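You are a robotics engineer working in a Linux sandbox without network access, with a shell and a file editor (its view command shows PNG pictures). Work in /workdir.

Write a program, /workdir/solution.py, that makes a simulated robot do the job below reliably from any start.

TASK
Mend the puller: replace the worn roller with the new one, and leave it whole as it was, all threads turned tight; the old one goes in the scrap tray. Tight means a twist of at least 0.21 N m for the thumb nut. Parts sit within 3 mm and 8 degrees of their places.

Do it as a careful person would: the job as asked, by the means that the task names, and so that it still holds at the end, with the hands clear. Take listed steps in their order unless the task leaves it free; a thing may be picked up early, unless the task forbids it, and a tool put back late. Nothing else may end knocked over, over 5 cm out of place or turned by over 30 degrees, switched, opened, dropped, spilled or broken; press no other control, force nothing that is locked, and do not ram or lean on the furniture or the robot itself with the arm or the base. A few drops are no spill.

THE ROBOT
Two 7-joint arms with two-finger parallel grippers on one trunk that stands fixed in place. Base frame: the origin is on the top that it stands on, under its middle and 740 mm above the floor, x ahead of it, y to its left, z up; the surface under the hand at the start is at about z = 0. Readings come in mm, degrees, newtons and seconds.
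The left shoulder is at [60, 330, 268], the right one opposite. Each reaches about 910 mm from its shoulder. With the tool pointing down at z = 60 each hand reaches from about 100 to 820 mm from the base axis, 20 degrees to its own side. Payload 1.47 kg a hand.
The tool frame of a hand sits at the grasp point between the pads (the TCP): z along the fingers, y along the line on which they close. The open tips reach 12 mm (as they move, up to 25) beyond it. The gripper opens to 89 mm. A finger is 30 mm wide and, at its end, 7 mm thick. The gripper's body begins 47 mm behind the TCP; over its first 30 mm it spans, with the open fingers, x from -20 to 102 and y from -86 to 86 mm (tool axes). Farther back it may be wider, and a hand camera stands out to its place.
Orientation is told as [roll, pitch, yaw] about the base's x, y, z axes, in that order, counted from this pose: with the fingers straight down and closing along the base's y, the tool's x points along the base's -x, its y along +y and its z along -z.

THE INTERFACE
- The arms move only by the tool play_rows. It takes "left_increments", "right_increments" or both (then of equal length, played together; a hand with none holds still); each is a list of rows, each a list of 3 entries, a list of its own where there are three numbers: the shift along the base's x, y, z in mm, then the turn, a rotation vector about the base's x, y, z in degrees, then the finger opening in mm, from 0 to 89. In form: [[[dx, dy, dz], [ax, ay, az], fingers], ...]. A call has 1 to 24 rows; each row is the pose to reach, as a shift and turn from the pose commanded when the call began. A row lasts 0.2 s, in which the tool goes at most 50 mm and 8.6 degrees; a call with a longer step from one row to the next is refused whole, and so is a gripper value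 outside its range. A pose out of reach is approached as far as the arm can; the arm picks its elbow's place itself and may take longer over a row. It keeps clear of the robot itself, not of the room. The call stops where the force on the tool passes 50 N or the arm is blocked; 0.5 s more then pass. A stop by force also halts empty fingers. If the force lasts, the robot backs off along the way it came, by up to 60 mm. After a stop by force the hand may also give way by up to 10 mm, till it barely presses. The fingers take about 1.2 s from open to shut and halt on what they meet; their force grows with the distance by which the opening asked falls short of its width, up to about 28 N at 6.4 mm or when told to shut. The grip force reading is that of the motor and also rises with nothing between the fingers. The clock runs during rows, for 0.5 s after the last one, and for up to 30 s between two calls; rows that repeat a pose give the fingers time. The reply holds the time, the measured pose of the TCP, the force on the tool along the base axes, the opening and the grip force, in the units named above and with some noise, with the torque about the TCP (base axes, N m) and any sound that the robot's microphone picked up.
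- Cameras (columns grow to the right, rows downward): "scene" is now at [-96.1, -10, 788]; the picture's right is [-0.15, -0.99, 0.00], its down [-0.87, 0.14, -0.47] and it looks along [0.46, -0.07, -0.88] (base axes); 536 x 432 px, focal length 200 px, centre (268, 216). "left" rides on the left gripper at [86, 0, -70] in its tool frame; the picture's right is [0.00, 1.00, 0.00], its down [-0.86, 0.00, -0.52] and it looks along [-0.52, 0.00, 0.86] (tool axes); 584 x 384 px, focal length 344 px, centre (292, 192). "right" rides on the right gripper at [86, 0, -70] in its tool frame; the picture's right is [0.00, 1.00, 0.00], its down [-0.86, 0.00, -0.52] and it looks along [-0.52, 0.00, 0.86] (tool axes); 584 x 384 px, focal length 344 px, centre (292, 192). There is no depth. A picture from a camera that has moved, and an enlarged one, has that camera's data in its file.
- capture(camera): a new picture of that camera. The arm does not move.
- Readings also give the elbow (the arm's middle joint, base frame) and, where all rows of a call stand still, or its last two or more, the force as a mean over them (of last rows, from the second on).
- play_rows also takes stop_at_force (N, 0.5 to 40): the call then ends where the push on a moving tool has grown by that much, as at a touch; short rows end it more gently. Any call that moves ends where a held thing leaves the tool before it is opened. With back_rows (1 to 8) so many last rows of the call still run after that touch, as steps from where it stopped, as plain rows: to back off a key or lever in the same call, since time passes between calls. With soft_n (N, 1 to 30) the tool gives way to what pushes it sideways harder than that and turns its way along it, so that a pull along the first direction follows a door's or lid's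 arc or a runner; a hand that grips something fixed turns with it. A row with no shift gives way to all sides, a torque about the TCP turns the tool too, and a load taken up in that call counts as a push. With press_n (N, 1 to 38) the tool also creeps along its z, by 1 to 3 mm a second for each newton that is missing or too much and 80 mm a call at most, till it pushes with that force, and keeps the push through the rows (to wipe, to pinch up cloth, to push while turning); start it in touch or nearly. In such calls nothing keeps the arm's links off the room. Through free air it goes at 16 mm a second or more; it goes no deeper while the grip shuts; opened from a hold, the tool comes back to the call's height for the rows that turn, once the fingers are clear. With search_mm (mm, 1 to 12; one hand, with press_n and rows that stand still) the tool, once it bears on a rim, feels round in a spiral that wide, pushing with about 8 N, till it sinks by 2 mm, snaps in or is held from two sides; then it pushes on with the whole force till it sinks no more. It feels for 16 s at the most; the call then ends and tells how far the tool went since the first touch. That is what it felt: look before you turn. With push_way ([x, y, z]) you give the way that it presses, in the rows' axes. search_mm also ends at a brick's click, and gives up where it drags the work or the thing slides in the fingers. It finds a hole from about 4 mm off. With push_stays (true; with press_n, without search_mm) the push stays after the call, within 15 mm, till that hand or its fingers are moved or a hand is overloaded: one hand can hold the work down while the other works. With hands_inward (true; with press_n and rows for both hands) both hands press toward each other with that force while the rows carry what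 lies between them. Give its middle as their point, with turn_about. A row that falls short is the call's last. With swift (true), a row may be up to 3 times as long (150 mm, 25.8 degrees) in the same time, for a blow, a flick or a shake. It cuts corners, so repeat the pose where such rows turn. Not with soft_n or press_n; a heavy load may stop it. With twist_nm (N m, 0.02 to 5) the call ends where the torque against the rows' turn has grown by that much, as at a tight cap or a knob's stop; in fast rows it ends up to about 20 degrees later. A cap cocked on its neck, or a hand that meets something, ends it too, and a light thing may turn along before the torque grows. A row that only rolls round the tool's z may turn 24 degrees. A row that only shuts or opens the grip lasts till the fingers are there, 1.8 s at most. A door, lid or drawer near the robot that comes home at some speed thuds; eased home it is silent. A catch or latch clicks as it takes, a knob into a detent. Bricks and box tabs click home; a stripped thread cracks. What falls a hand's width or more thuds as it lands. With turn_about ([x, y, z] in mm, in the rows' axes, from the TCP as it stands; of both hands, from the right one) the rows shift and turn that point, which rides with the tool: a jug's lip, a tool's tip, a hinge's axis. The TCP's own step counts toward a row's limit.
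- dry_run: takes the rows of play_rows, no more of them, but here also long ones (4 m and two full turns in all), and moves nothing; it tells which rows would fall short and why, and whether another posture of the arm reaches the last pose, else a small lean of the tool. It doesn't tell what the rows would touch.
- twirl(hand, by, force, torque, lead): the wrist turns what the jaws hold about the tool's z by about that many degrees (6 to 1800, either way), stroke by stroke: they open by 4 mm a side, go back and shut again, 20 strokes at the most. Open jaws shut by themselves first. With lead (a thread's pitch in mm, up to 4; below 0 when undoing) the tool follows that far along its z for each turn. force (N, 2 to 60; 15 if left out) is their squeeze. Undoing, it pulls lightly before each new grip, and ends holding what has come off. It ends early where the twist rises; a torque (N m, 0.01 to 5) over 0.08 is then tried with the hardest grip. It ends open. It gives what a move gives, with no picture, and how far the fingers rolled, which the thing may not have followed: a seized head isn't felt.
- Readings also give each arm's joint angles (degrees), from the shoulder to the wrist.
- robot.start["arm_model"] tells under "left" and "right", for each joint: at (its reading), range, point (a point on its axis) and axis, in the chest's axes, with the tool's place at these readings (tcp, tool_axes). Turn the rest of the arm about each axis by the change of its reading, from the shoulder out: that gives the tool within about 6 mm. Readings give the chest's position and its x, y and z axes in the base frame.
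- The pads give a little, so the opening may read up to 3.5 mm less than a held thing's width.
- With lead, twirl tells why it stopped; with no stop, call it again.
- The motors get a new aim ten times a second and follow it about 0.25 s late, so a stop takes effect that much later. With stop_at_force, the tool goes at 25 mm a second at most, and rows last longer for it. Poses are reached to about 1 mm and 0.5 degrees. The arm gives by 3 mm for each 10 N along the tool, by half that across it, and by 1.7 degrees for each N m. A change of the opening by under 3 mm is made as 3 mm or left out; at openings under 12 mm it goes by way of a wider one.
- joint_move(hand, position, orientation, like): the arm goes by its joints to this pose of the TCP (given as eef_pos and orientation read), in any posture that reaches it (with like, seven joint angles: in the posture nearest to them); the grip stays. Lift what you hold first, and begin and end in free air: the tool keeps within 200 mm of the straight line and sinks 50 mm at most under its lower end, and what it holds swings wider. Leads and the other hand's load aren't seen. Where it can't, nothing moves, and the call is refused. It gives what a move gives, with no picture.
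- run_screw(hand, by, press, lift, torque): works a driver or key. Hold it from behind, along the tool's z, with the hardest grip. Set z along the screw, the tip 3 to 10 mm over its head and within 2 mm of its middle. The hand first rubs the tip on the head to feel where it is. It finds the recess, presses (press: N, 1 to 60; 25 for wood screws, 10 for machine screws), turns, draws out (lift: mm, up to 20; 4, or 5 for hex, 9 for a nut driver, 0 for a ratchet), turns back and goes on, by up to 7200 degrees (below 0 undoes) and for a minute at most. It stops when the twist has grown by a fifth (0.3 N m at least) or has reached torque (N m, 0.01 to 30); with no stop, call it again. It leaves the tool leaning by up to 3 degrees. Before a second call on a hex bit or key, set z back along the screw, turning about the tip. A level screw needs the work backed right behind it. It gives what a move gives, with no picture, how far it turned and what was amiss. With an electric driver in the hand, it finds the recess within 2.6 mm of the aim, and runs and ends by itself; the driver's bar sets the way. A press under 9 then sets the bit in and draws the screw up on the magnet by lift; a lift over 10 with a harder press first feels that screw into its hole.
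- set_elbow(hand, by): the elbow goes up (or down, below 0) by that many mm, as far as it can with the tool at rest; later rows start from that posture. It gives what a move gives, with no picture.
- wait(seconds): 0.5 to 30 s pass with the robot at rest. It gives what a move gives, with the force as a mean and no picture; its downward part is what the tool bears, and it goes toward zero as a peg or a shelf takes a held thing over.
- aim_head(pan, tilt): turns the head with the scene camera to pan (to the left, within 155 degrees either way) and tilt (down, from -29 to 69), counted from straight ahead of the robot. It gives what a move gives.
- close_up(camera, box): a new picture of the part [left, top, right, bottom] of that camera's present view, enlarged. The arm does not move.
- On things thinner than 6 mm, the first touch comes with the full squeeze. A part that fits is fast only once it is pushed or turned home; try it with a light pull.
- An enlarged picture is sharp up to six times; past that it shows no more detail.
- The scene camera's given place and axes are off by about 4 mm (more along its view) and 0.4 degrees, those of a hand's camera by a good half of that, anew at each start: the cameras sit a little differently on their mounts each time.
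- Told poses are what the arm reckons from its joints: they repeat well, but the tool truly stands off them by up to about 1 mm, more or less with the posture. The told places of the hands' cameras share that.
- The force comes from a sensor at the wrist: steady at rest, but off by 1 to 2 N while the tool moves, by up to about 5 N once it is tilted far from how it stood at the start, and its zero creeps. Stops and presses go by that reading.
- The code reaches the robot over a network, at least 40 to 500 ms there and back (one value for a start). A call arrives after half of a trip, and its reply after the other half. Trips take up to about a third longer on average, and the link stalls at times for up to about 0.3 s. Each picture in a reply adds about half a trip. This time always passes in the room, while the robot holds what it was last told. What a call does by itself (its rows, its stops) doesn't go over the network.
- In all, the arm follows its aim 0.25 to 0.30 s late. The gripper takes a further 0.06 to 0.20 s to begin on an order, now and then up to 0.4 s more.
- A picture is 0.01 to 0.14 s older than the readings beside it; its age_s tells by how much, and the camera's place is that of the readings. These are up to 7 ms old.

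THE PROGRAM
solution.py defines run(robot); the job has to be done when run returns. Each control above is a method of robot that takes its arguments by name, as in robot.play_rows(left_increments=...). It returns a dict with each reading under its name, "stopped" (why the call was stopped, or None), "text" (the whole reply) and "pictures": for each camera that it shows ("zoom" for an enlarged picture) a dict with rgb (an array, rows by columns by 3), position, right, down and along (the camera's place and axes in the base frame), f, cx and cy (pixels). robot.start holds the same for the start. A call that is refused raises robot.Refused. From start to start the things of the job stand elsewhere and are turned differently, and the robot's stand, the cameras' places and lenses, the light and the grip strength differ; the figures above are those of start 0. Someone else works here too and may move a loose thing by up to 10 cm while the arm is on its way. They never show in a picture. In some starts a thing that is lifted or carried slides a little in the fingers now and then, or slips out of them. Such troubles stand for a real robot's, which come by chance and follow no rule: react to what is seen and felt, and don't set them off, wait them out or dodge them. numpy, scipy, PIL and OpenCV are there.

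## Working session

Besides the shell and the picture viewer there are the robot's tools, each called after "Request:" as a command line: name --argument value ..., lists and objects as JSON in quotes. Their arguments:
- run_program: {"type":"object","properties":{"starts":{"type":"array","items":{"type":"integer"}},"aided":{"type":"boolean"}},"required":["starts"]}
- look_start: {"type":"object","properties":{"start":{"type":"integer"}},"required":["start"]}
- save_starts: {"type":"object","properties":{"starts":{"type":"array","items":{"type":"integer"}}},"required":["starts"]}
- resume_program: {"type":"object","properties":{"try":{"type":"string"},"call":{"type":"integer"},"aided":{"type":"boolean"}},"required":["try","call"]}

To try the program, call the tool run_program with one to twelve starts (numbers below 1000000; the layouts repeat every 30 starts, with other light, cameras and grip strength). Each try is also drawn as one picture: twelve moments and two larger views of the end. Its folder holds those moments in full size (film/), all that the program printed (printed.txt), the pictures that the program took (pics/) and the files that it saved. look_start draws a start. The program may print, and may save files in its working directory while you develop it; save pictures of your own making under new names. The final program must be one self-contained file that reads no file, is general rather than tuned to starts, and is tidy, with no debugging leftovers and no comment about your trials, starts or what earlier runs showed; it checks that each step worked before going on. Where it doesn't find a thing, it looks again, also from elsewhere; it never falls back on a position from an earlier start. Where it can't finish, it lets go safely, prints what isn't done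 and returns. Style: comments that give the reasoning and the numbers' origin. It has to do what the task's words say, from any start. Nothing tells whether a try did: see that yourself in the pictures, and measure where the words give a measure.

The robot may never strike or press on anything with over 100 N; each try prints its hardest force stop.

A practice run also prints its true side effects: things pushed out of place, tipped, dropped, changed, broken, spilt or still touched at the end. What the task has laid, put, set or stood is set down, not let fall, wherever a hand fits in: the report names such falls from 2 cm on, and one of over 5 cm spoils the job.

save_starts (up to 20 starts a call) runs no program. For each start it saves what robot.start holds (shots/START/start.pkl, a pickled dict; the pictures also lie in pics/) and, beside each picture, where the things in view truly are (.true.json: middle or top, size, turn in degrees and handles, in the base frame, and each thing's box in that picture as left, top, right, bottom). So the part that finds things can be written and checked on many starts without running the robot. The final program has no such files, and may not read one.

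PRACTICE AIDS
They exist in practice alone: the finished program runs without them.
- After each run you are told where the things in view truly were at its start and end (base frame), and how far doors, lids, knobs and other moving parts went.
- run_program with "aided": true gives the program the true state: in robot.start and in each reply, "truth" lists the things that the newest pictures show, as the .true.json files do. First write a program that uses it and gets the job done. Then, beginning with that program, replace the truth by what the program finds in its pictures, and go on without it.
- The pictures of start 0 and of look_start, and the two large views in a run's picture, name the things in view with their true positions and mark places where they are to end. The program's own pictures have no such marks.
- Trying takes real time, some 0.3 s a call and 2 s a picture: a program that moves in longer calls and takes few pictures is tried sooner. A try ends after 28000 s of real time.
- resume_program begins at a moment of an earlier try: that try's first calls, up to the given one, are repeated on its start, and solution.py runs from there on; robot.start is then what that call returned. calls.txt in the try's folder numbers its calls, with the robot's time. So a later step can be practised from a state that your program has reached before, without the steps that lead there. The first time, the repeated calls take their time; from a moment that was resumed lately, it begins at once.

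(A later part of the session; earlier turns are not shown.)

```bash
cd /workdir && cat build.sh && cat src/a_head.py src/b_geom.py src/c_parts.py
```

```text
#!/bin/bash
cd /workdir
cat src/[a-z]_*.py > solution.py
[ "$1" != final ] && cat dev/harness.py >> solution.py
[ -n "$2" ] && cat $2 >> solution.py
python -c "import ast;ast.parse(open('solution.py').read())" && wc -l solution.py
"""Mend the film puller: nuts off, bridge off, worn roller to the scrap tray, new roller on,
bridge on, nuts on and tight.

Lengths are in mm and angles in degrees, in the base frame unless said otherwise. The robot
stands on the bench, so the bench is z = 0. Only the sizes of the parts are built in; every
place is measured in pictures.
"""
import itertools
from dataclasses import dataclass, field

import cv2
import numpy as np
from scipy.spatial.transform import Rotation


# ------------------------------------------------------------------------------ geometry

UP = np.array([0.0, 0.0, 1.0])


def spin(angle):
    """The turn by this angle about the vertical."""
    return Rotation.from_euler("z", angle, degrees=True)


def wrap(angle, period=360.0):
    """The angle's equivalent that is nearest to zero."""
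    return (angle + period / 2) % period - period / 2


def gap(a, b):
    """Distance between two points as seen from above."""
    return float(np.hypot(a[0] - b[0], a[1] - b[1]))


@dataclass
class Pose:
    """A place and a turn. A part's origin is the middle of its top face, z out of that face.

    A hand's origin is the TCP and its turn is the orientation as the robot tells it, so its
    z points up the wrist, its fingers close along y and its camera stands out towards -x.
    """
    at: np.ndarray
    turn: Rotation

    @staticmethod
    def level(x, y, z, yaw=0.0):
        return Pose(np.array([x, y, z], float), spin(yaw))

    @property
    def yaw(self):
        x = self.turn.apply([1, 0, 0])
        return float(np.degrees(np.arctan2(x[1], x[0])))

    @property
    def tilt(self):
        return float(np.degrees(np.arccos(np.clip(self.turn.apply(UP)[2], -1, 1))))

    def __mul__(self, other):
        return Pose(self.place(other.at), self.turn * other.turn)

    def inverse(self):
        return Pose(-self.turn.inv().apply(self.at), self.turn.inv())

    def place(self, points):
        return self.turn.apply(points) + self.at

    def raised(self, by):
        return Pose(self.at + by * UP, self.turn)

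    def at_height(self, z):
        return self.raised(z - self.at[2])

    def nudged(self, step):
        """Shifted by step[:3] and turned by the rotation vector step[3:], in base axes."""
        return Pose(self.at + step[:3], Rotation.from_rotvec(step[3:], degrees=True) * self.turn)


# ------------------------------------------------------------------------------ the parts
# Sizes are measured in enlarged pictures. An outline is an array of edge samples, each a point
# and the edge's direction there, in the part's own frame.

STUD_X, SHAFT_X = 72.0, 23.0        # along the bridge, from its middle
BRIDGE_TOP, ROLLER_TOP, NUT_TOP = 94.0, 82.0, 110.0     # heights in the whole puller
PITCH = 1.25                        # M8, right-handed


def arc(radius, z=0.0, x=0.0, count=32, start=0.0, sweep=360.0):
    a = np.radians(start + sweep * (np.arange(count) + 0.5) / count)
    c, s, one = np.cos(a), np.sin(a), np.ones(count)
    return np.c_[x + radius * c, radius * s, z * one, -s, c, 0 * one]


def line(a, b, count):
    a, b = np.array(a, float), np.array(b, float)
    share = np.linspace(0.1, 0.9, count)[:, None]       # corners are blurred: keep off them
    return np.c_[a + share * (b - a), np.tile((b - a) / np.linalg.norm(b - a), (count, 1))]


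def polygon(corners, spacing):
    sides = zip(corners, np.roll(corners, -1, 0))
    return np.vstack([line(a, b, max(3, int(np.linalg.norm(b - a) / spacing))) for a, b in sides])


def rectangle(length, width, z=0.0):
    return np.array([[x * length / 2, y * width / 2, z]
                     for x, y in ((1, 1), (-1, 1), (-1, -1), (1, -1))])


def drum(radius, height):
    """Points round both ends of a cylinder."""
    return np.vstack([arc(radius, z, count=16)[:, :3] for z in (0, -height)])


@dataclass(eq=False)
class Shape:
    colour: str
    face: np.ndarray        # outline of the top face
    body: np.ndarray        # points whose hull is the part
    symmetry: float         # it looks the same after this turn; 0 for a round part

    @property
    def height(self):
        return -self.body[:, 2].min()

    @property
    def radius(self):
        return np.hypot(self.body[:, 0], self.body[:, 1]).max()


NUT = Shape("brass", np.vstack([arc(14.3, count=40), arc(4.15, count=24)]), drum(15, 16), 0)
ROLLER = Shape("red", np.vstack([arc(21.4), arc(12.0, count=40),
                                 polygon(arc(6.9, count=6, start=-30)[:, :3], 1.1)]),
               drum(22, 60), 60)
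BAR = np.vstack([polygon(rectangle(172, 30), 4)] +
                [arc(5.45, x=x, count=24) for x in (-SHAFT_X, SHAFT_X)])
BRIDGE = Shape("blue", np.vstack([BAR] + [arc(4.6, x=x, count=24) for x in (-STUD_X, STUD_X)]),
               np.vstack([rectangle(172, 30, z) for z in (0, -10)]), 180)
# The whole puller from above: the nuts stand on the bridge and hide its ends.
PULLER = Shape("blue", np.vstack([BAR[np.abs(BAR[:, 0]) < 50]] +
                                 [NUT.face + [x, 0, 16, 0, 0, 0] for x in (-STUD_X, STUD_X)]),
               np.vstack([rectangle(110, 30, z) for z in (0, -10)]), 180)
TRAY = Shape("brass", polygon(rectangle(150, 120), 5),
             np.vstack([rectangle(144, 114, z) for z in (0, -40)]), 180)
```

```bash
cd /workdir && cat src/d_vision.py
```

```text
# ------------------------------------------------------------------------------ seeing

# Hue from and to (degrees) and least saturation; the bench's saturation stays under 0.25.
COLOURS = {"blue": (195, 235, 0.40), "brass": (32, 66, 0.40), "red": (-15, 24, 0.33)}
# How far a fit may leave its guess (standard deviations of shift and turn); 0 holds it fixed.
STANDING = np.array([20, 20, 0, 0, 0, 20.0])
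FREE = np.array([10, 10, 10, 10, 10, 20.0])
BENCH = np.array([[-100, -600], [780, 600]])            # the corners of what the arms reach
MOUNT_ERROR = np.array([3, 3, 3, 0.3, 0.3, 0.3])        # as told for the hand cameras


class View:
    """A picture and its camera; mount corrects the camera by a shift and turn in its own axes."""

    def __init__(self, picture, mount=np.zeros(6)):
        self.picture, self.mount = picture, mount
        self.rgb = np.ascontiguousarray(picture["rgb"], np.uint8)
        axes = np.array([picture[key] for key in ("right", "down", "along")], float)
        self.eye = np.array(picture["position"], float) + mount[:3] @ axes
        self.axes = Rotation.from_rotvec(mount[3:], degrees=True).as_matrix() @ axes
        self.f = picture["f"]
        self.centre = np.array([picture["cx"], picture["cy"]]) - 0.5    # pixel middles are whole
        self.size = np.array(self.rgb.shape[1::-1])

    def project(self, points):
        local = (np.asarray(points, float) - self.eye) @ self.axes.T
        return local[..., :2] / np.maximum(local[..., 2:], 1.0) * self.f + self.centre

    def at_height(self, pixel, z):
        ray = np.append((np.asarray(pixel) - self.centre) / self.f, 1.0) @ self.axes
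        return self.eye + ray * (z - self.eye[2]) / min(ray[2], -1e-3)

    def scale(self, points):
        """Pixels to the millimetre at these points."""
        return self.f / np.maximum((points - self.eye) @ self.axes[2], 1.0)

    def shows(self, pixels):
        return np.all((pixels > 2) & (pixels < self.size - 3), axis=-1)

    def sample(self, pixels, blur=0.7):
        image = cv2.GaussianBlur(self.rgb.astype(np.float32), (0, 0), blur)
        return cv2.remap(image, pixels.astype(np.float32), None, cv2.INTER_LINEAR,
                         borderMode=cv2.BORDER_REPLICATE)

    def mask(self, colour):
        low, high, saturation = COLOURS[colour]
        h, s, v = cv2.split(cv2.cvtColor(self.rgb.astype(np.float32) / 255, cv2.COLOR_RGB2HSV))
        return ((h - low) % 360 < high - low) & (s > saturation) & (v > 0.13)

    def cover(self, points):
        """The pixels inside the hull of these points."""
        inside = np.zeros(self.rgb.shape[:2], np.uint8)
        pixels = np.clip(self.project(points), -5000, 5000).astype(np.int32)
        return cv2.fillConvexPoly(inside, cv2.convexHull(pixels), 1) > 0

    def share(self, shape, pose):
        """How much of the part's silhouette has its colour."""
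        inside = self.cover(pose.place(shape.body))
        return self.mask(shape.colour)[inside].sum() / max(inside.sum(), 1)


def find_edges(view, outline, pose, reach):
    """Looks across each edge sample, up to reach mm, for the picture's nearest strong edge.

    Gives the edges' pixels, the directions of search and whether an edge was found.
    """
    points = pose.place(outline[:, :3])
    pixels = view.project(points)
    along = view.project(points + 0.1 * pose.turn.apply(outline[:, 3:])) - pixels
    along /= np.linalg.norm(along, axis=1, keepdims=True) + 1e-9
    across = along[:, ::-1] * [1, -1]
    span = np.maximum(reach * view.scale(points), 2.0)
    ticks = np.linspace(-1, 1, 41)
    path = pixels[:, None] + (span[:, None] * ticks)[..., None] * across[:, None]
    profile = view.sample(path, max(0.7, np.median(span) / 12))
    slope = np.linalg.norm(profile[:, 2:] - profile[:, :-2], axis=2) * 10 / span[:, None]
    peak = (slope[:, 1:-1] >= slope[:, :-2]) & (slope[:, 1:-1] > slope[:, 2:])
    # The root keeps a faint edge in the right place ahead of a strong one farther off.
    best = np.argmax(peak * np.sqrt(slope[:, 1:-1]) * np.exp(-1.5 * ticks[2:-2] ** 2), axis=1)
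    rows = np.arange(len(best))
    before, top, after = (slope[rows, best + k] for k in range(3))
    between = np.clip(0.5 * (after - before) / np.maximum(2 * top - before - after, 1e-6), -1, 1)
    offset = span * (ticks[best + 2] + between / 20)
    found = peak[rows, best] & (top > 3.0) & view.shows(pixels)     # grain gives slopes up to 2
    return pixels + offset[:, None] * across, across, found


def fit(views, shape, pose, freedom, mount_freedom=np.zeros(6), reaches=(3, 2, 1.2, 0.8, 0.8)):
    """Moves the part (and, if let, the camera's mount) till its outline lies on the edges seen.

    Gives the pose, the mount and the share of the outline in view that met an edge.
    """
    sigma = np.r_[freedom, mount_freedom]
    free = np.flatnonzero(sigma)
    state = np.zeros(12)

    def misfit(state, edges):
        points = pose.nudged(state[:6]).place(shape.face[:, :3])
        moved = [View(view.picture, view.mount + state[6:]) for view in views]
        return np.concatenate([((view.project(points) - pixels) * across).sum(1)
                               for view, (pixels, across, _) in zip(moved, edges)])

    for reach in reaches:
        now = pose.nudged(state[:6])
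        moved = [View(view.picture, view.mount + state[6:]) for view in views]
        edges = [find_edges(view, shape.face, now, reach) for view in moved]
        found = np.concatenate([e[2] for e in edges])
        points = now.place(shape.face[:, :3])
        slack = np.concatenate([np.maximum(0.25 * reach * view.scale(points), 0.5)
                                for view in moved])
        for _ in range(3):
            miss = misfit(state, edges) / slack
            slopes = np.stack([(misfit(state + 0.01 * np.eye(12)[k], edges) / slack - miss) / 0.01
                               for k in free], 1)
            weight = found / (1 + miss ** 2) ** 2       # stray edges count for little
            normal = (slopes.T * weight) @ slopes + np.diag(sigma[free] ** -2.0)
            state[free] -= np.linalg.solve(normal, slopes.T @ (weight * miss)
                                           + state[free] / sigma[free] ** 2)
    shown = np.concatenate([view.shows(view.project(points)) for view in moved])
    met = found & (np.abs(misfit(state, edges)) < 2 * slack)
    # A part that is mostly out of the picture must not pass on the rest.
    quality = met.sum() / max(shown.sum(), 0.6 * len(shown))
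    return pose.nudged(state[:6]), views[0].mount + state[6:], quality


def propose(view, shape, near, reach, count=6):
    """Likely poses of a part whose face lies in the plane of near, within reach of it.

    The picture is redrawn square-on to that plane, where the outline has one size throughout,
    and the directions of its edges are matched; glare and colour cast leave those alone.
    """
    step = max(shape.radius / 50, reach / 150, 0.7)
    rim = int(np.hypot(shape.face[:, 0], shape.face[:, 1]).max() / step) + 2
    half = int(reach / step) + rim
    x, y = np.meshgrid(*[np.arange(-half, half + 1) * step] * 2)
    pixels = view.project(near.place(np.c_[x.ravel(), y.ravel(), np.zeros(x.size)]))
    pixels = pixels.reshape(*x.shape, 2)
    image = view.sample(pixels, max(0.7, 0.5 * step * view.scale(near.at)))
    slope = (cv2.Sobel(image, -1, 1, 0) + 1j * cv2.Sobel(image, -1, 0, 1)) / 8
    doubled = (slope ** 2).sum(2)       # the doubled angle is the same for both signs of an edge
    doubled *= view.shows(pixels) / (np.abs(doubled) + 6.0 ** 2)
    directions = cv2.GaussianBlur(np.dstack([doubled.real, doubled.imag]).astype(np.float32),
                                  (0, 0), 0.8)
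    # Raised edges are drawn where the camera sees them against the plane.
    eye = near.inverse().place(view.eye)
    scores, yaws = [], np.arange(0, shape.symmetry or 1, np.degrees(2.5 / rim))
    for yaw in yaws:
        points, along = (spin(yaw).apply(shape.face[:, k:k + 3]) for k in (0, 3))
        flat = eye[:2] + (points[:, :2] - eye[:2]) * eye[2] / (eye[2] - points[:, 2:])
        u, v = np.clip(np.round(flat / step).astype(int) + rim, 0, 2 * rim).T
        wanted = -(along[:, 0] + 1j * along[:, 1]) ** 2 / len(along)
        template = np.zeros((2 * rim + 1, 2 * rim + 1, 2), np.float32)
        np.add.at(template, (v, u), np.c_[wanted.real, wanted.imag])
        scores.append(cv2.matchTemplate(directions, template, cv2.TM_CCORR))
    score, turn = np.max(scores, 0), np.argmax(scores, 0)
    poses = []
    for _ in range(count):
        v, u = np.unravel_index(np.argmax(score), score.shape)
        place = (np.array([u, v]) - (half - rim)) * step
        poses.append(near * Pose.level(*place, 0, yaws[turn[v, u]]))
        cv2.circle(score, (int(u), int(v)), int(10 / step) + 1, -1, -1)
    return poses


def recognise(view, shape, near, reach, accept=lambda view, pose: True):
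    """The part's pose, or None. True parts meet 0.85 of their outline, look-alikes half."""
    for guess in propose(view, shape, near, reach):
        if view.share(shape, guess) > 0.15:         # glare can bleach the rest
            pose, _, quality = fit([view], shape, guess, STANDING)
            if quality > 0.7 and accept(view, pose):
                return pose
    return None


def patches(view, shape, top):
    """Places on the bench that show the part's colour, the likeliest in size first."""
    _, _, stats, middles = cv2.connectedComponentsWithStats(view.mask(shape.colour).astype(np.uint8))
    found = []
    for area, middle in zip(stats[1:, cv2.CC_STAT_AREA], middles[1:]):
        at = view.at_height(middle, top - shape.height / 2)
        if area > 5 and BENCH[0, 0] < at[0] < BENCH[1, 0] and abs(at[1]) < BENCH[1, 1]:
            pose = Pose.level(at[0], at[1], top)
            ratio = area / max(view.cover(pose.place(shape.body)).sum(), 1)
            if 0.12 < ratio < 4:
                found.append((abs(np.log(ratio)), pose))
    return [pose for _, pose in sorted(found, key=lambda entry: entry[0])]


def redness(view, roller, depth):
    """How much is red of the roller's side that faces the camera, this far under its top."""
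    eye = roller.inverse().place(view.eye)
    facing = np.degrees(np.arctan2(eye[1], eye[0]))
    pixels = view.project(roller.place(arc(22, -depth, start=facing - 50, sweep=100)[:, :3]))
    u, v = np.clip(np.round(pixels).astype(int), 0, view.size - 1).T
    return view.mask("red")[v, u].mean()


def find_leaflet(view):
    """The middle of the leaflet's foot, with y pointing behind it; None if there is none.

    Paper is warmer in tint than the bench. Drawn onto the bench's plane, the leaflet's patch
    has the foot as its nearest long side.
    """
    step = 3.0
    x, y = np.meshgrid(np.arange(0, 900, step), np.arange(-600, 600, step))
    image = view.sample(view.project(np.dstack([x, y, 0 * x]))) + 1
    bench = np.median(image[(x > 100) & (x < 450) & (np.abs(y) < 350)], 0)
    r, g, b = np.moveaxis(image / bench, 2, 0)
    paper = (r > 1.07 * g) & (g > 0.95) & (np.abs(b / g - 1) < 0.18)
    _, labels, stats, middles = cv2.connectedComponentsWithStats(paper.astype(np.uint8))
    area = stats[:, cv2.CC_STAT_AREA] * step ** 2 * (middles[:, 0] * step > 400)    # not an arm
    area[0] = 0
    if area.max() < 150 ** 2:
        return None
    inside = labels == np.argmax(area)
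    hull = cv2.convexHull(np.c_[x[inside], y[inside]].astype(np.float32))
    corners = cv2.approxPolyDP(hull, 12, True)[:, 0]
    sides = [(a, b) for a, b in zip(corners, np.roll(corners, -1, 0)) if gap(a, b) > 150]
    a, b = sorted(min(sides, key=lambda side: side[0][0] + side[1][0]), key=lambda p: -p[1])
    return Pose.level(*(a + b) / 2, 0, np.degrees(np.arctan2(*(b - a)[::-1])))
```

```bash
cd /workdir && cat src/e_arm.py
```

```text
# ------------------------------------------------------------------------------ moving

HOVER = 180.0       # TCP height for travel: a held roller's foot passes 15 mm over the nuts
PARKED = 330.0      # over the leaflet's top
TOUCH = 4.0         # N; twice the force reading's error in motion


class Failure(Exception):
    """A step cannot be done."""


class Dropped(Exception):
    """The held part has left the fingers."""


class Arm:
    """One arm. Rows count from the commanded pose, so that is kept here as the aim."""

    def __init__(self, robot, side):
        self.robot, self.side = robot, side
        self.sign = 1 if side == "left" else -1
        self.reply = robot.start
        self.shoulder = np.add(self.reply["chest position"],
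                               self.reply["arm_model"][side]["point"][0])
        self.aim = self.pose
        self.opening = 89.0
        self.load = None            # the part in the fingers
        self.mount = np.zeros(6)    # the camera's error
        self.puller = None          # the puller as this arm reckons it

    def read(self, name):
        return np.array(self.reply[f"{self.side}_{name}"], float)

    @property
    def pose(self):
        return Pose(self.read("eef_pos"),
                    Rotation.from_euler("xyz", self.read("orientation"), degrees=True))

    def polar(self, at):
        x, y = at[:2] - self.shoulder[:2]
        return np.hypot(x, y), np.degrees(np.arctan2(y, x))

    def wrist(self, pose):
        """The hand's yaw from the line out of the shoulder. The last joint is in the middle of
        its range at 180 and cannot pass through 0."""
        return (pose.yaw - self.polar(pose.at)[1]) % 360

    def hand_at(self, at, wrist):
        return Pose.level(*at, self.polar(at)[1] + wrist)

    def route(self, goal):
        """Poses from the aim to the goal, on an arc round the shoulder (which keeps off the
        arm's own foot) and turning the way that the wrist can."""
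        def coordinates(pose, wrist):
            lean = (spin(-pose.yaw) * pose.turn).as_rotvec(degrees=True)
            return np.r_[self.polar(pose.at), pose.at[2], wrist, lean]

        joint = 180 + self.sign * self.read("joint angles")[6]
        start = coordinates(self.aim, joint + wrap(self.wrist(self.aim) - joint))
        way = coordinates(goal, self.wrist(goal)) - start
        length = np.linalg.norm([way[0], np.radians(way[1]) * (start[0] + max(way[0], 0)), way[2]])
        angle = np.hypot(way[1] + way[3], np.linalg.norm(way[4:]))
        count = int(max(length / 35, angle / 8)) + 1
        poses = []
        for radius, bearing, z, wrist, *lean in np.linspace(start, start + way, count + 1)[1:]:
            x, y, _ = self.shoulder + spin(bearing).apply([radius, 0, 0])
            poses.append(Pose(np.array([x, y, z]),
                              spin(bearing + wrist) * Rotation.from_rotvec(lean, degrees=True)))
        return poses

    def steps(self, poses):
        """The poses as shifts and rotation vectors from the aim, running on past half a turn."""
        steps, last = [], np.zeros(3)
        for pose in poses:
            turn = (pose.turn * self.aim.turn.inv()).as_rotvec(degrees=True)
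            if np.linalg.norm(turn - last) > 180:
                turn *= 1 - 360 / np.linalg.norm(turn)
            steps.append(np.r_[pose.at - self.aim.at, turn])
            last = turn
        return steps

    def rows(self, steps):
        return {f"{self.side}_increments":
                [[step[:3].tolist(), step[3:].tolist(), float(self.opening)] for step in steps]}

    def play(self, steps, **options):
        """Plays the steps (shift and rotation vector each) and tells why they stopped, if so."""
        self.reply = self.robot.play_rows(**self.rows(steps), **options)
        self.aim = self.aim.nudged(steps[-1])
        if self.reply["stopped"] or np.linalg.norm(self.aim.at - self.pose.at) > 5:
            self.aim = self.pose
        if self.load and not self.holds(self.load):
            self.load = None
            raise Dropped
        return self.reply["stopped"]

    def holds(self, part):
        return -6 < self.read("grip_width") - part.width < 3    # the pads give up to 3.5 mm

    def reaches(self, *goals):
        """Whether the arm can go to the first pose, and straight on through the others."""
        route = self.route(goals[0])
        poses = route[::-1][::len(route) // 16 + 1][::-1] + list(goals[1:])
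        try:
            return "fall short" not in self.robot.dry_run(**self.rows(self.steps(poses)))["text"]
        except self.robot.Refused:
            return False

    def go(self, goal):
        """A move through free air."""
        poses = self.route(goal)
        for first in range(0, len(poses), 24):
            stopped = self.play(self.steps(poses[first:first + 24]))
            if stopped:
                raise Failure(f"the {self.side} arm was stopped: {stopped}")
        if np.linalg.norm(self.pose.at - goal.at) > 5:
            raise Failure(f"the {self.side} arm does not reach {goal.at.round()}")
        # Each move lands a little off at random, so readings only nudge the aim.
        self.aim = self.aim.nudged(0.3 * self.steps([self.pose])[0])

    def rise(self, z=HOVER):
        if self.aim.at[2] < z - 2:
            self.go(self.aim.at_height(z))

    def travel(self, goal):
        """Up, across, and down to the goal's height."""
        self.rise()
        self.go(goal)

    def park(self):
        """Out to the side, clear of the other arm and out of the head camera's way."""
        place = self.hand_at(self.shoulder * [1, 1, 0] + [200, 190 * self.sign, PARKED], 180)
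        if gap(self.aim.at, place.at) > 20:
            self.rise(PARKED)
            self.go(place)

    def feel(self, z, slow=0.0):
        """Up or down to z, the last slow mm at 5 mm a second; tells whether it touched."""
        way = z - self.aim.at[2]
        slow = min(slow, abs(way))
        fast = abs(way) - slow
        marks = np.r_[np.linspace(0, fast, int(np.ceil(fast / 45)) + 1)[1:],
                      np.linspace(fast, abs(way), min(int(np.ceil(slow)), 19) + 1)[1:]]
        steps = [np.r_[np.sign(way) * mark * UP, 0, 0, 0] for mark in marks]
        return bool(steps and self.play(steps, stop_at_force=TOUCH))

    def sink(self, z, slow=0.0, beyond=0.0):
        """Down to z, feeling on for beyond mm; tells how far above z the hand was held up.

        A stop may be only a chamfer pushing the part aside. The hand gives way at each stop,
        so it goes on from there for as long as it gains.
        """
        while True:
            before = self.pose.at[2]
            touched = self.feel(z - beyond, slow + beyond)
            left = self.pose.at[2] - z
            if not touched or left < 1 or before - self.pose.at[2] < 0.7:
                return left

    def roll(self, angle, rise=0.0, **options):
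        """Turns the hand about the vertical, at the 24 degrees a row that pure rolls may take."""
        count = int(abs(angle) / 23.9) + 1
        return self.play([np.array([0, 0, rise, 0, 0, angle]) * (k + 1) / count
                          for k in range(count)], **options)

    def fingers(self, opening):
        self.load = None
        if opening != self.opening:
            self.opening = opening
            self.play([np.zeros(6)])

    def grip(self, part):
        self.fingers(0.0)
        self.load = part if self.holds(part) else None
        return self.load is not None

    def view(self):
        return View(self.robot.capture(camera=self.side)["pictures"][self.side], self.mount)


def enlarge(robot, camera, view, points):
    """A close-up of the part of the camera's whole view that these points span."""
    pixels = view.project(points)
    middle = (pixels.min(0) + pixels.max(0)) / 2
    half = view.size / 2 * np.clip((np.ptp(pixels, axis=0) / view.size).max(), 1 / 6, 1)
    middle = np.clip(middle, half, view.size - half)
    box = [int(round(value)) for value in (*(middle - half), *(middle + half))]
    return View(robot.close_up(camera=camera, box=box)["pictures"]["zoom"], view.mount)


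def around(pose, radius):
    return pose.place(rectangle(2 * radius, 2 * radius))


def clearance(hand, boxes, pillars):
    """The least distance between the boxes (x from, x to, half width, underside; in the hand's
    frame, endless upward) and the upright pillars (x, y, radius, top)."""
    x, y, top = hand.inverse().place(pillars[:, [0, 1, 3]]).T
    least = np.inf
    for x_from, x_to, half, underside in boxes:
        beside = np.hypot(np.maximum(0, np.maximum(x_from - x, x - x_to)),
                          np.maximum(0, np.abs(y) - half)) - pillars[:, 2]
        least = min(least, np.maximum(beside, underside - top).min())
    return least


def hand_boxes(opening):
    """Finger tips, finger links and the camera's bracket, from the gripper's told sizes."""
    return [(-16, 16, opening / 2 + 14, -25), (-20, 20, opening / 2 + 41, 5), (-102, 20, 45, 47)]
```

```bash
cd /workdir && cat src/f_job.py
```

```text
# ------------------------------------------------------------------------------ the job

TRIES = 6
STROKE, STROKE_FROM = 230.0, 65.0       # the wrist's sweep for a nut keeps 40 degrees off its stops
STROKE_RISE = PITCH * STROKE / 360
THREAD = 7.0                            # a nut rests this far over its seat where its thread starts
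PIN_TOPS = {NUT: 108.0, BRIDGE: 108.0, ROLLER: 92.0}    # of the studs and the shaft
# The nuts need 0.21 N m. One that was turned to a reading of 0.3 holds 0.25, and the fingers
# slip from about 0.4 on; the second figure is for a weak grip.
TORQUES = (0.36, 0.36, 0.29, 0.29)


@dataclass(eq=False)
class Part:
    name: str
    shape: Shape
    width: float            # between the fingers
    hold: float             # the TCP's height over its top; the tips reach 25 mm lower
    seat: Pose = None       # its place in the puller's frame
    pose: Pose = None       # where it was last seen loose on the bench

    @property
    def opening(self):
        return self.width + 20

    def pillars(self):
        top = self.pose.at[2]
        if self.shape is BRIDGE:
            return [(*self.pose.place([x, 0, 0])[:2], 19, top) for x in range(-75, 76, 25)]
        if self.shape is TRAY:
            return [(*self.pose.place([x, y, 0])[:2], 27, top)
                    for x in range(-54, 55, 27) for y in range(-39, 40, 26)]
        return [(*self.pose.at[:2], self.shape.radius, top)]


class Job:
    def __init__(self, robot):
        self.robot = robot
        self.arms = [Arm(robot, "left"), Arm(robot, "right")]
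        self.main = None            # the arm on the tray's side works at the puller
        self.puller = self.leaflet = None
        self.head_mount = np.zeros(6)
        # The tips stay 2 mm over what a nut or the bridge lies on, and take a roller's upper half.
        self.nuts = [Part("thumb nut", NUT, 30, 11.5, Pose.level(x, 0, NUT_TOP - BRIDGE_TOP))
                     for x in (STUD_X, -STUD_X)]
        self.bridge = Part("bridge", BRIDGE, 30, 17, Pose.level(0, 0, 0))
        seat = Pose.level(SHAFT_X, 0, ROLLER_TOP - BRIDGE_TOP)
        self.worn = Part("worn roller", ROLLER, 44, -7, seat)
        self.new = Part("new roller", ROLLER, 44, -7, seat)
        self.tray = Part("scrap tray", TRAY, 0, 0)
        self.parts = self.nuts + [self.bridge, self.worn, self.new, self.tray]

    # ---- finding things

    def overview(self):
        """The head camera's whole view and a close-up of the bench, with the arms out of it."""
        for arm in self.arms:
            arm.park()
        self.robot.aim_head(pan=0, tilt=62)     # looks at the middle of the bench
        whole = View(self.robot.capture(camera="scene")["pictures"]["scene"], self.head_mount)
        corners = np.array([[x, y, 0] for x in (0, 700) for y in (-480, 480)])
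        return whole, enlarge(self.robot, "scene", whole, corners)

    def on_leaflet(self, at):
        """Whether a thing seen there would be only one of the leaflet's drawings."""
        if self.leaflet is None:
            return False
        along, behind, _ = self.leaflet.inverse().place(at)
        return behind > 10 and abs(along) < 210 + 0.25 * behind

    def could_be(self, part):
        """A test that tells this part from those that look like it."""
        def accept(view, pose):
            twins = [other for other in self.parts
                     if other is not part and other.shape is part.shape and other.pose]
            if self.on_leaflet(pose.at) or any(gap(pose.at, t.pose.at) < 20 for t in twins):
                return False
            if part.shape is ROLLER and gap(view.eye, pose.at) > 60:    # its side is in view
                return (redness(view, pose, 30) < 0.5) == (part is self.worn)   # the black band
            return True
        return accept

    def spot(self, views, shape, top, accept=lambda view, pose: True):
        """Looks closely at each patch of the part's colour in the head camera's views."""
        whole, bench = views
        for view in (bench, whole):
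            for near in [p for p in patches(view, shape, top) if not self.on_leaflet(p.at)][:5]:
                close = enlarge(self.robot, "scene", whole, around(near, shape.radius + 60))
                pose = recognise(close, shape, near, 45, accept)
                if pose:
                    return pose
        return None

    def scan(self, shape, top, accept=lambda view, pose: True):
        """Goes over the bench with the hand cameras, for what the head camera cannot see."""
        for x, y in itertools.product((200, 340), (-400, -240, -80, 80, 240, 400)):
            arm = self.arms[0 if y > 0 else 1]
            hand = arm.hand_at(np.array([x, y, PARKED]), 180)
            if self.use(arm).reaches(hand):
                arm.rise(PARKED)
                arm.go(hand)
                view = arm.view()
                for near in patches(view, shape, top)[:5]:
                    pose = recognise(view, shape, near, 45, accept)
                    if pose:
                        return pose
        return None

    def search(self, part, views=None):
        """Finds a loose part anywhere on the bench."""
        wanted = part.shape, part.shape.height, self.could_be(part)
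        part.pose = self.spot(views or self.overview(), *wanted) or self.scan(*wanted)
        if part.pose is None:
            raise Failure(f"the {part.name} is not to be found")

    def look(self, arm, part, reach):
        """The part's pose as the hand camera sees it near where it was, or None."""
        view = arm.view()
        pose = recognise(view, part.shape, part.pose, reach, self.could_be(part))
        if pose and part.shape is ROLLER:       # the bore's corners need more pixels
            close = enlarge(self.robot, arm.side, view, around(pose, 30))
            pose = fit([close], ROLLER, pose, STANDING)[0]
        return pose

    def survey(self):
        """Finds everything roughly from the head, then the puller exactly from each hand."""
        views = self.overview()
        self.leaflet = find_leaflet(views[1])
        rough = self.spot(views, PULLER, BRIDGE_TOP) or self.scan(PULLER, BRIDGE_TOP)
        if rough is None:
            raise Failure("the puller is not to be found")
        self.search(self.tray, views)
        self.search(self.new, views)
        self.arms.sort(key=lambda arm: -gap(arm.shoulder, self.tray.pose.at))
        self.main = self.arms[-1]
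        for arm in self.arms:
            self.calibrate(arm, rough)
        self.arms.sort(key=lambda arm: -arm.sign)
        self.puller = self.main.puller
        if self.puller is None:
            raise Failure("the puller cannot be measured")
        # The head camera is up to 12 mm off at the bench; the puller tells by how much.
        error = self.puller.at - rough.at
        self.head_mount[:3] = views[0].axes @ error
        for pose in (self.leaflet, self.tray.pose, self.new.pose):
            if pose:
                pose.at = pose.at + error

    def along(self, arm, pose):
        """The hand's pose over this one with the fingers closing across its x, the easier way."""
        hands = [Pose.level(*pose.at, pose.yaw + turn) for turn in (0, 180)]
        return min(hands, key=lambda hand: abs(arm.wrist(hand) - 180))

    def calibrate(self, arm, rough):
        """Fits the puller and the camera's mount together, from three sides.

        The mount's error turns with the hand and the puller does not, which tells them apart.
        The puller's x is made to point at the worn roller, the red one of the two.
        """
        middle = self.along(arm, rough.at_height(HOVER + 10))
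        views, poses = [], []
        for turn in (-90, 0, 90):
            hand = middle * Pose.level(0, 0, 0, turn)
            if self.use(arm).reaches(hand):
                arm.travel(hand)
                view = arm.view()
                pose = propose(view, PULLER, rough, 30, 1)[0]
                poses.append(fit([view], PULLER, pose, STANDING)[0])
                views.append(view)
        if len(views) < 2:
            return
        guess = Pose((poses[0].at + poses[-1].at) / 2, poses[0].turn)
        puller, mount, quality = fit(views, PULLER, guess, STANDING, MOUNT_ERROR,
                                     (6, 5, 4, 3, 2, 1.2, 0.8, 0.8))
        if quality > 0.8:
            ends = [puller * Pose.level(0, 0, 0, turn) for turn in (0, 180)]
            arm.mount = mount
            arm.puller = max(ends, key=lambda end: sum(
                redness(view, end * self.worn.seat, depth) for view in views for depth in (5, 50)))

    # ---- room for the hand

    def use(self, arm):
        for other in self.arms:
            if other is not arm:
                other.park()
        return arm

    def pillars(self, but):
        """What stands on the bench, as upright cylinders (x, y, radius, top)."""
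        rows = [(0, 0, 80, 999)] + [(*arm.shoulder[:2], 85, 999) for arm in self.arms]
        for x in range(-112, 113, 16):      # the puller: its tabs, base plate and upper works
            at = self.puller.place([x, 0, 0])[:2]
            rows.append((*at, 44 if abs(x) < 90 else 18, 15))
            if abs(x) < 85:
                rows.append((*at, 23 if abs(x) < 40 else 16, NUT_TOP))
        if self.leaflet:                    # 420 wide, 265 high, leaning back by 1 in 2
            rows += [(*self.leaflet.place([x, z / 2, 0])[:2], 15, z + 30)
                     for x in range(-210, 211, 30) for z in range(0, 265, 40)]
        for part in self.parts:
            if part.pose and part is not but:
                rows += part.pillars()
        return np.array(rows, float)

    def free_place(self, arm, part):
        """A hand's pose that sets the part on open bench near the puller."""
        pillars = self.pillars(part)
        half = np.abs(part.shape.body[:, :2]).max(0)
        boxes = hand_boxes(part.opening)
        berth = [(-half[0], half[0], half[1], -999)]
        options = []
        for x, y in itertools.product(range(100, 500, 20), range(-480, 481, 20)):
            at = np.array([x, y, part.shape.height + part.hold], float)
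            if 260 < arm.polar(at)[0] < 620 and gap(at, self.puller.at) < 330 \
                    and not self.on_leaflet(at):
                for wrist in (135, 180, 225):
                    hand = arm.hand_at(at, wrist)
                    room = min(clearance(hand, boxes, pillars), 25) \
                        + min(clearance(hand, berth, pillars), 55)
                    options.append((room - 0.05 * gap(at, self.puller.at), hand))
        for _, hand in sorted(options, key=lambda option: -option[0])[:40:2]:
            if arm.reaches(hand.at_height(HOVER), hand):
                return hand
        raise Failure(f"there is no room to put the {part.name} down")

    def best_grasp(self, part):
        """An arm and its hand's pose on the loose part, with room around and within reach.

        The part's x comes to lie along the hand's, as it has to in the puller.
        """
        pillars, options = self.pillars(part), []
        for arm in self.arms:
            for turn in np.arange(0, 360, part.shape.symmetry or 30):
                hand = part.pose * Pose.level(0, 0, part.hold, turn)
                strain = abs(arm.wrist(hand) - 180)
                room = clearance(hand, hand_boxes(part.opening), pillars)
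                if arm.puller and strain < 150 and room > -8:       # the model has that to spare
                    options.append((min(room, 20) - strain / 30 + 8 * (arm is self.main), arm, hand))
        for _, arm, hand in sorted(options, key=lambda option: -option[0]):
            if self.use(arm).reaches(hand.at_height(HOVER), hand):
                return arm, hand
        raise Failure(f"no hand can get at the {part.name}")

    # ---- picking up and putting down

    def pick(self, part):
        """Grips a loose part; gives the arm and the part's pose in its hand.

        Someone may shift the part meanwhile, so it is looked at from above and again from close.
        """
        for _ in range(2 * TRIES):
            arm, hand = self.best_grasp(part)
            arm.travel(hand.at_height(HOVER))
            arm.fingers(part.opening)
            close = part.pose.at[2] + 45        # the tips are then 20 mm over the part
            for reach in (130, 20):
                seen = self.look(arm, part, reach)
                if seen is None:
                    if reach > 100:
                        self.search(part)
                    break
                turn = wrap(seen.yaw - hand.yaw, part.shape.symmetry) if part.shape.symmetry else 0
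                shifted = gap(seen.at, hand.at) > 15 or abs(turn) > 12
                part.pose = seen
                if shifted:
                    break
                hand = Pose.level(*seen.at + part.hold * UP, hand.yaw + turn)
                arm.go(hand.at_height(arm.aim.at[2]))
                if reach > 100 and arm.sink(close) > 2:
                    break
            else:
                if arm.sink(hand.at[2], 5) < 2.5 and arm.grip(part):
                    held = self.in_hand(arm, part, hand.inverse() * Pose(part.pose.at, hand.turn))
                    if held:
                        part.pose = None
                        return arm, held
                arm.fingers(part.opening)
        raise Failure(f"the {part.name} cannot be picked up")

    def in_hand(self, arm, part, expected):
        """The part's pose in the hand, taking its height there as expected; None if not seen."""
        guess = arm.pose * expected
        view = arm.view()
        if part.shape is not BRIDGE:
            view = enlarge(self.robot, arm.side, view, around(guess, part.shape.radius + 8))
        pose, _, quality = fit([view], part.shape, guess, STANDING)
        return arm.pose.inverse() * pose if quality > 0.6 else None

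    def let_go(self, arm, part):
        arm.fingers(part.opening)
        arm.rise()

    def put_down(self, arm, part):
        """Sets the held part on a free place of the bench."""
        hand = self.free_place(arm, part)
        arm.travel(hand.at_height(HOVER))
        left = arm.sink(hand.at[2], 12, 4)
        if left > 15:
            raise Failure(f"something is in the way of the {part.name}")
        part.pose = (arm.pose * Pose.level(0, 0, -part.hold)).at_height(part.shape.height)
        self.let_go(arm, part)

    # ---- taking apart

    def reach_down(self, arm, part, hand):
        """Brings the open fingers round a part that sits in the puller."""
        self.use(arm).travel(hand.at_height(HOVER))
        arm.fingers(part.opening)
        arm.go(hand.raised(30))
        if arm.sink(hand.at[2], 5) > 2.5:
            raise Failure(f"the fingers do not get round the {part.name}")

    def regrip(self, arm, nut, wrist, height):
        """Lets the nut go, swings the hand back and grips again, height over the nut's seat."""
        hand = arm.hand_at((arm.puller * nut.seat).at + (nut.hold + height) * UP, wrist)
        arm.fingers(nut.width + 10)
        arm.roll(wrist - arm.wrist(arm.aim), hand.at[2] - arm.aim.at[2])
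        if gap(arm.aim.at, hand.at) > 0.3 or arm.aim.tilt > 0.3:
            arm.go(hand)
        if not arm.grip(nut):
            raise Failure("the thumb nut is not between the fingers")

    def nut_height(self, arm, nut, expected):
        """How far the nut on its stud stands over its seat, as the camera sees it."""
        seat = arm.puller * nut.seat
        view = arm.view()
        fits = [fit([view], NUT, seat.raised(height), np.array([0.1, 0.1, 5, 0, 0, 0]))
                for height in (expected, expected - 3, expected + 3)]
        pose, _, quality = max(fits, key=lambda result: result[2])
        return pose.at[2] - seat.at[2] if quality > 0.6 else None

    def unscrew(self, nut):
        """Turns the nut off in strokes, the hand rising with the thread, till a pull frees it."""
        arm = self.main
        self.reach_down(arm, nut, arm.hand_at((arm.puller * nut.seat).at + nut.hold * UP,
                                              STROKE_FROM))
        height = 0.0
        for _ in range(25):         # 10 strokes do if the fingers never slip
            self.regrip(arm, nut, STROKE_FROM, height)
            arm.roll(STROKE, STROKE_RISE)
            if abs(arm.read("moment")[2]) < 0.1:        # else it is still fast and they slipped
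                height = min(height + STROKE_RISE, THREAD + 0.5)
            if height > THREAD and not arm.feel(arm.aim.at[2] + 12, 12):
                return self.put_down(arm, nut)
        raise Failure("a thumb nut does not come off")

    def lift_off(self, part, travel):
        """Grips a part in the puller and draws it up off its pins."""
        arm = self.main
        hand = self.along(arm, (arm.puller * part.seat).raised(part.hold))
        self.reach_down(arm, part, Pose.level(*hand.at, self.along(arm, arm.puller).yaw))
        if not arm.grip(part):
            raise Failure(f"the {part.name} is not between the fingers")
        for _ in range(TRIES):      # at each stop the hand gives way to the pins
            if not arm.feel(hand.at[2] + travel):
                return arm
        raise Failure(f"the {part.name} sticks")

    def take_bridge_off(self):
        self.put_down(self.lift_off(self.bridge, 30), self.bridge)

    def scrap_worn_roller(self):
        """Notes how the worn roller's bore is turned on the shaft, and sets it in the tray."""
        arm, worn = self.main, self.worn
        seat = arm.puller * worn.seat
        arm.travel(self.along(arm, seat.at_height(HOVER)))
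        view = enlarge(self.robot, arm.side, arm.view(), around(seat, 30))
        seen = recognise(view, ROLLER, seat, 5)
        if seen:
            self.new.seat = worn.seat * Pose.level(0, 0, 0, wrap(seen.yaw - seat.yaw, 60))
        self.lift_off(worn, 75)
        for _ in range(TRIES):
            hand = self.along(arm, self.tray.pose.at_height(ROLLER.height + 4 + worn.hold))
            arm.travel(hand.at_height(HOVER))
            seen = self.look(arm, self.tray, 130)
            if seen is None:
                self.search(self.tray)
            elif gap(seen.at, hand.at) > 12:
                self.tray.pose = seen
            elif arm.sink(hand.at[2], 12, 5) < 15:
                worn.pose = arm.pose * Pose.level(0, 0, -worn.hold)
                return self.let_go(arm, worn)
        raise Failure("the worn roller cannot be set in the tray")

    # ---- putting together

    def offer(self, part):
        """Fetches a part and holds it just over its pins; gives the arm and its final pose."""
        for _ in range(TRIES):
            arm, held = self.pick(part)
            seat = arm.puller * part.seat
            yaw = (arm.hand_at(seat.at, STROKE_FROM + STROKE) if part.shape is NUT
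                   else self.along(arm, arm.puller)).yaw
            if part.shape.symmetry:
                yaw += wrap(seat.yaw - held.yaw - yaw, part.shape.symmetry)
            hand = Pose.level(*seat.at - spin(yaw).apply(held.at), yaw)
            over = PIN_TOPS[part.shape] + 8 - (seat.at[2] - part.shape.height)
            arm.travel(hand.at_height(HOVER))
            arm.go(hand.raised(over))
            now = self.in_hand(arm, part, held)
            if now and gap(now.at, held.at) < 0.7:
                return arm, hand
            self.put_down(arm, part)        # it has slid in the fingers: grip it afresh
        raise Failure(f"the {part.name} keeps sliding in the fingers")

    def fit_new_roller(self):
        arm, hand = self.offer(self.new)
        left = arm.sink(hand.at[2] + 55, 12)
        left = arm.sink(hand.at[2], 28, 3)
        if left > 2:
            raise Failure("the new roller does not go down its shaft")
        self.let_go(arm, self.new)

    def fit_bridge(self):
        arm, hand = self.offer(self.bridge)
        left = arm.sink(hand.at[2], 30, 3)
        if left > 2:
            raise Failure("the bridge does not go down its studs")
        self.let_go(arm, self.bridge)

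    def screw_on(self, nut):
        arm, hand = self.offer(nut)
        left = arm.sink(hand.at[2] + THREAD, 14, 3)
        if left > 2.5:
            raise Failure("a thumb nut does not go onto its stud")
        height = THREAD
        for _ in range(25):
            stopped = arm.roll(-STROKE, -STROKE_RISE, twist_nm=0.1)
            height = max(height - STROKE_RISE, 0)
            if stopped:
                seen = self.nut_height(arm, nut, height)
                if seen is not None and seen < 1:
                    return self.tighten(arm, nut)
            self.regrip(arm, nut, STROKE_FROM + STROKE, height)
        raise Failure("a thumb nut does not screw down")

    def tighten(self, arm, nut):
        for torque in TORQUES:
            self.regrip(arm, nut, 240, 0)
            arm.reply = self.robot.twirl(hand=arm.side, by=90, force=28, torque=torque, lead=PITCH)
            arm.aim, arm.load, arm.opening = arm.pose, None, float(arm.read("grip_width"))
            if "rose to the torque" in arm.reply["text"]:
                return self.let_go(arm, nut)
        raise Failure("a thumb nut does not get tight")

    def steps(self):
        first, second = self.nuts
        return [("find the parts", self.survey),
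                ("take the first nut off", lambda: self.unscrew(first)),
                ("take the second nut off", lambda: self.unscrew(second)),
                ("take the bridge off", self.take_bridge_off),
                ("put the worn roller in the tray", self.scrap_worn_roller),
                ("fit the new roller", self.fit_new_roller),
                ("fit the bridge", self.fit_bridge),
                ("screw the first nut tight", lambda: self.screw_on(first)),
                ("screw the second nut tight", lambda: self.screw_on(second))]


def run(robot):
    job = Job(robot)
    steps = job.steps()
    for done, (name, step) in enumerate(steps):
        try:
            step()
        except (Failure, Dropped, robot.Refused) as trouble:
            print(f"Stopped: {trouble!r}. Not done: " + "; ".join(s[0] for s in steps[done:]))
            return
    for arm in job.arms:
        arm.park()
    print("The puller is mended.")
```

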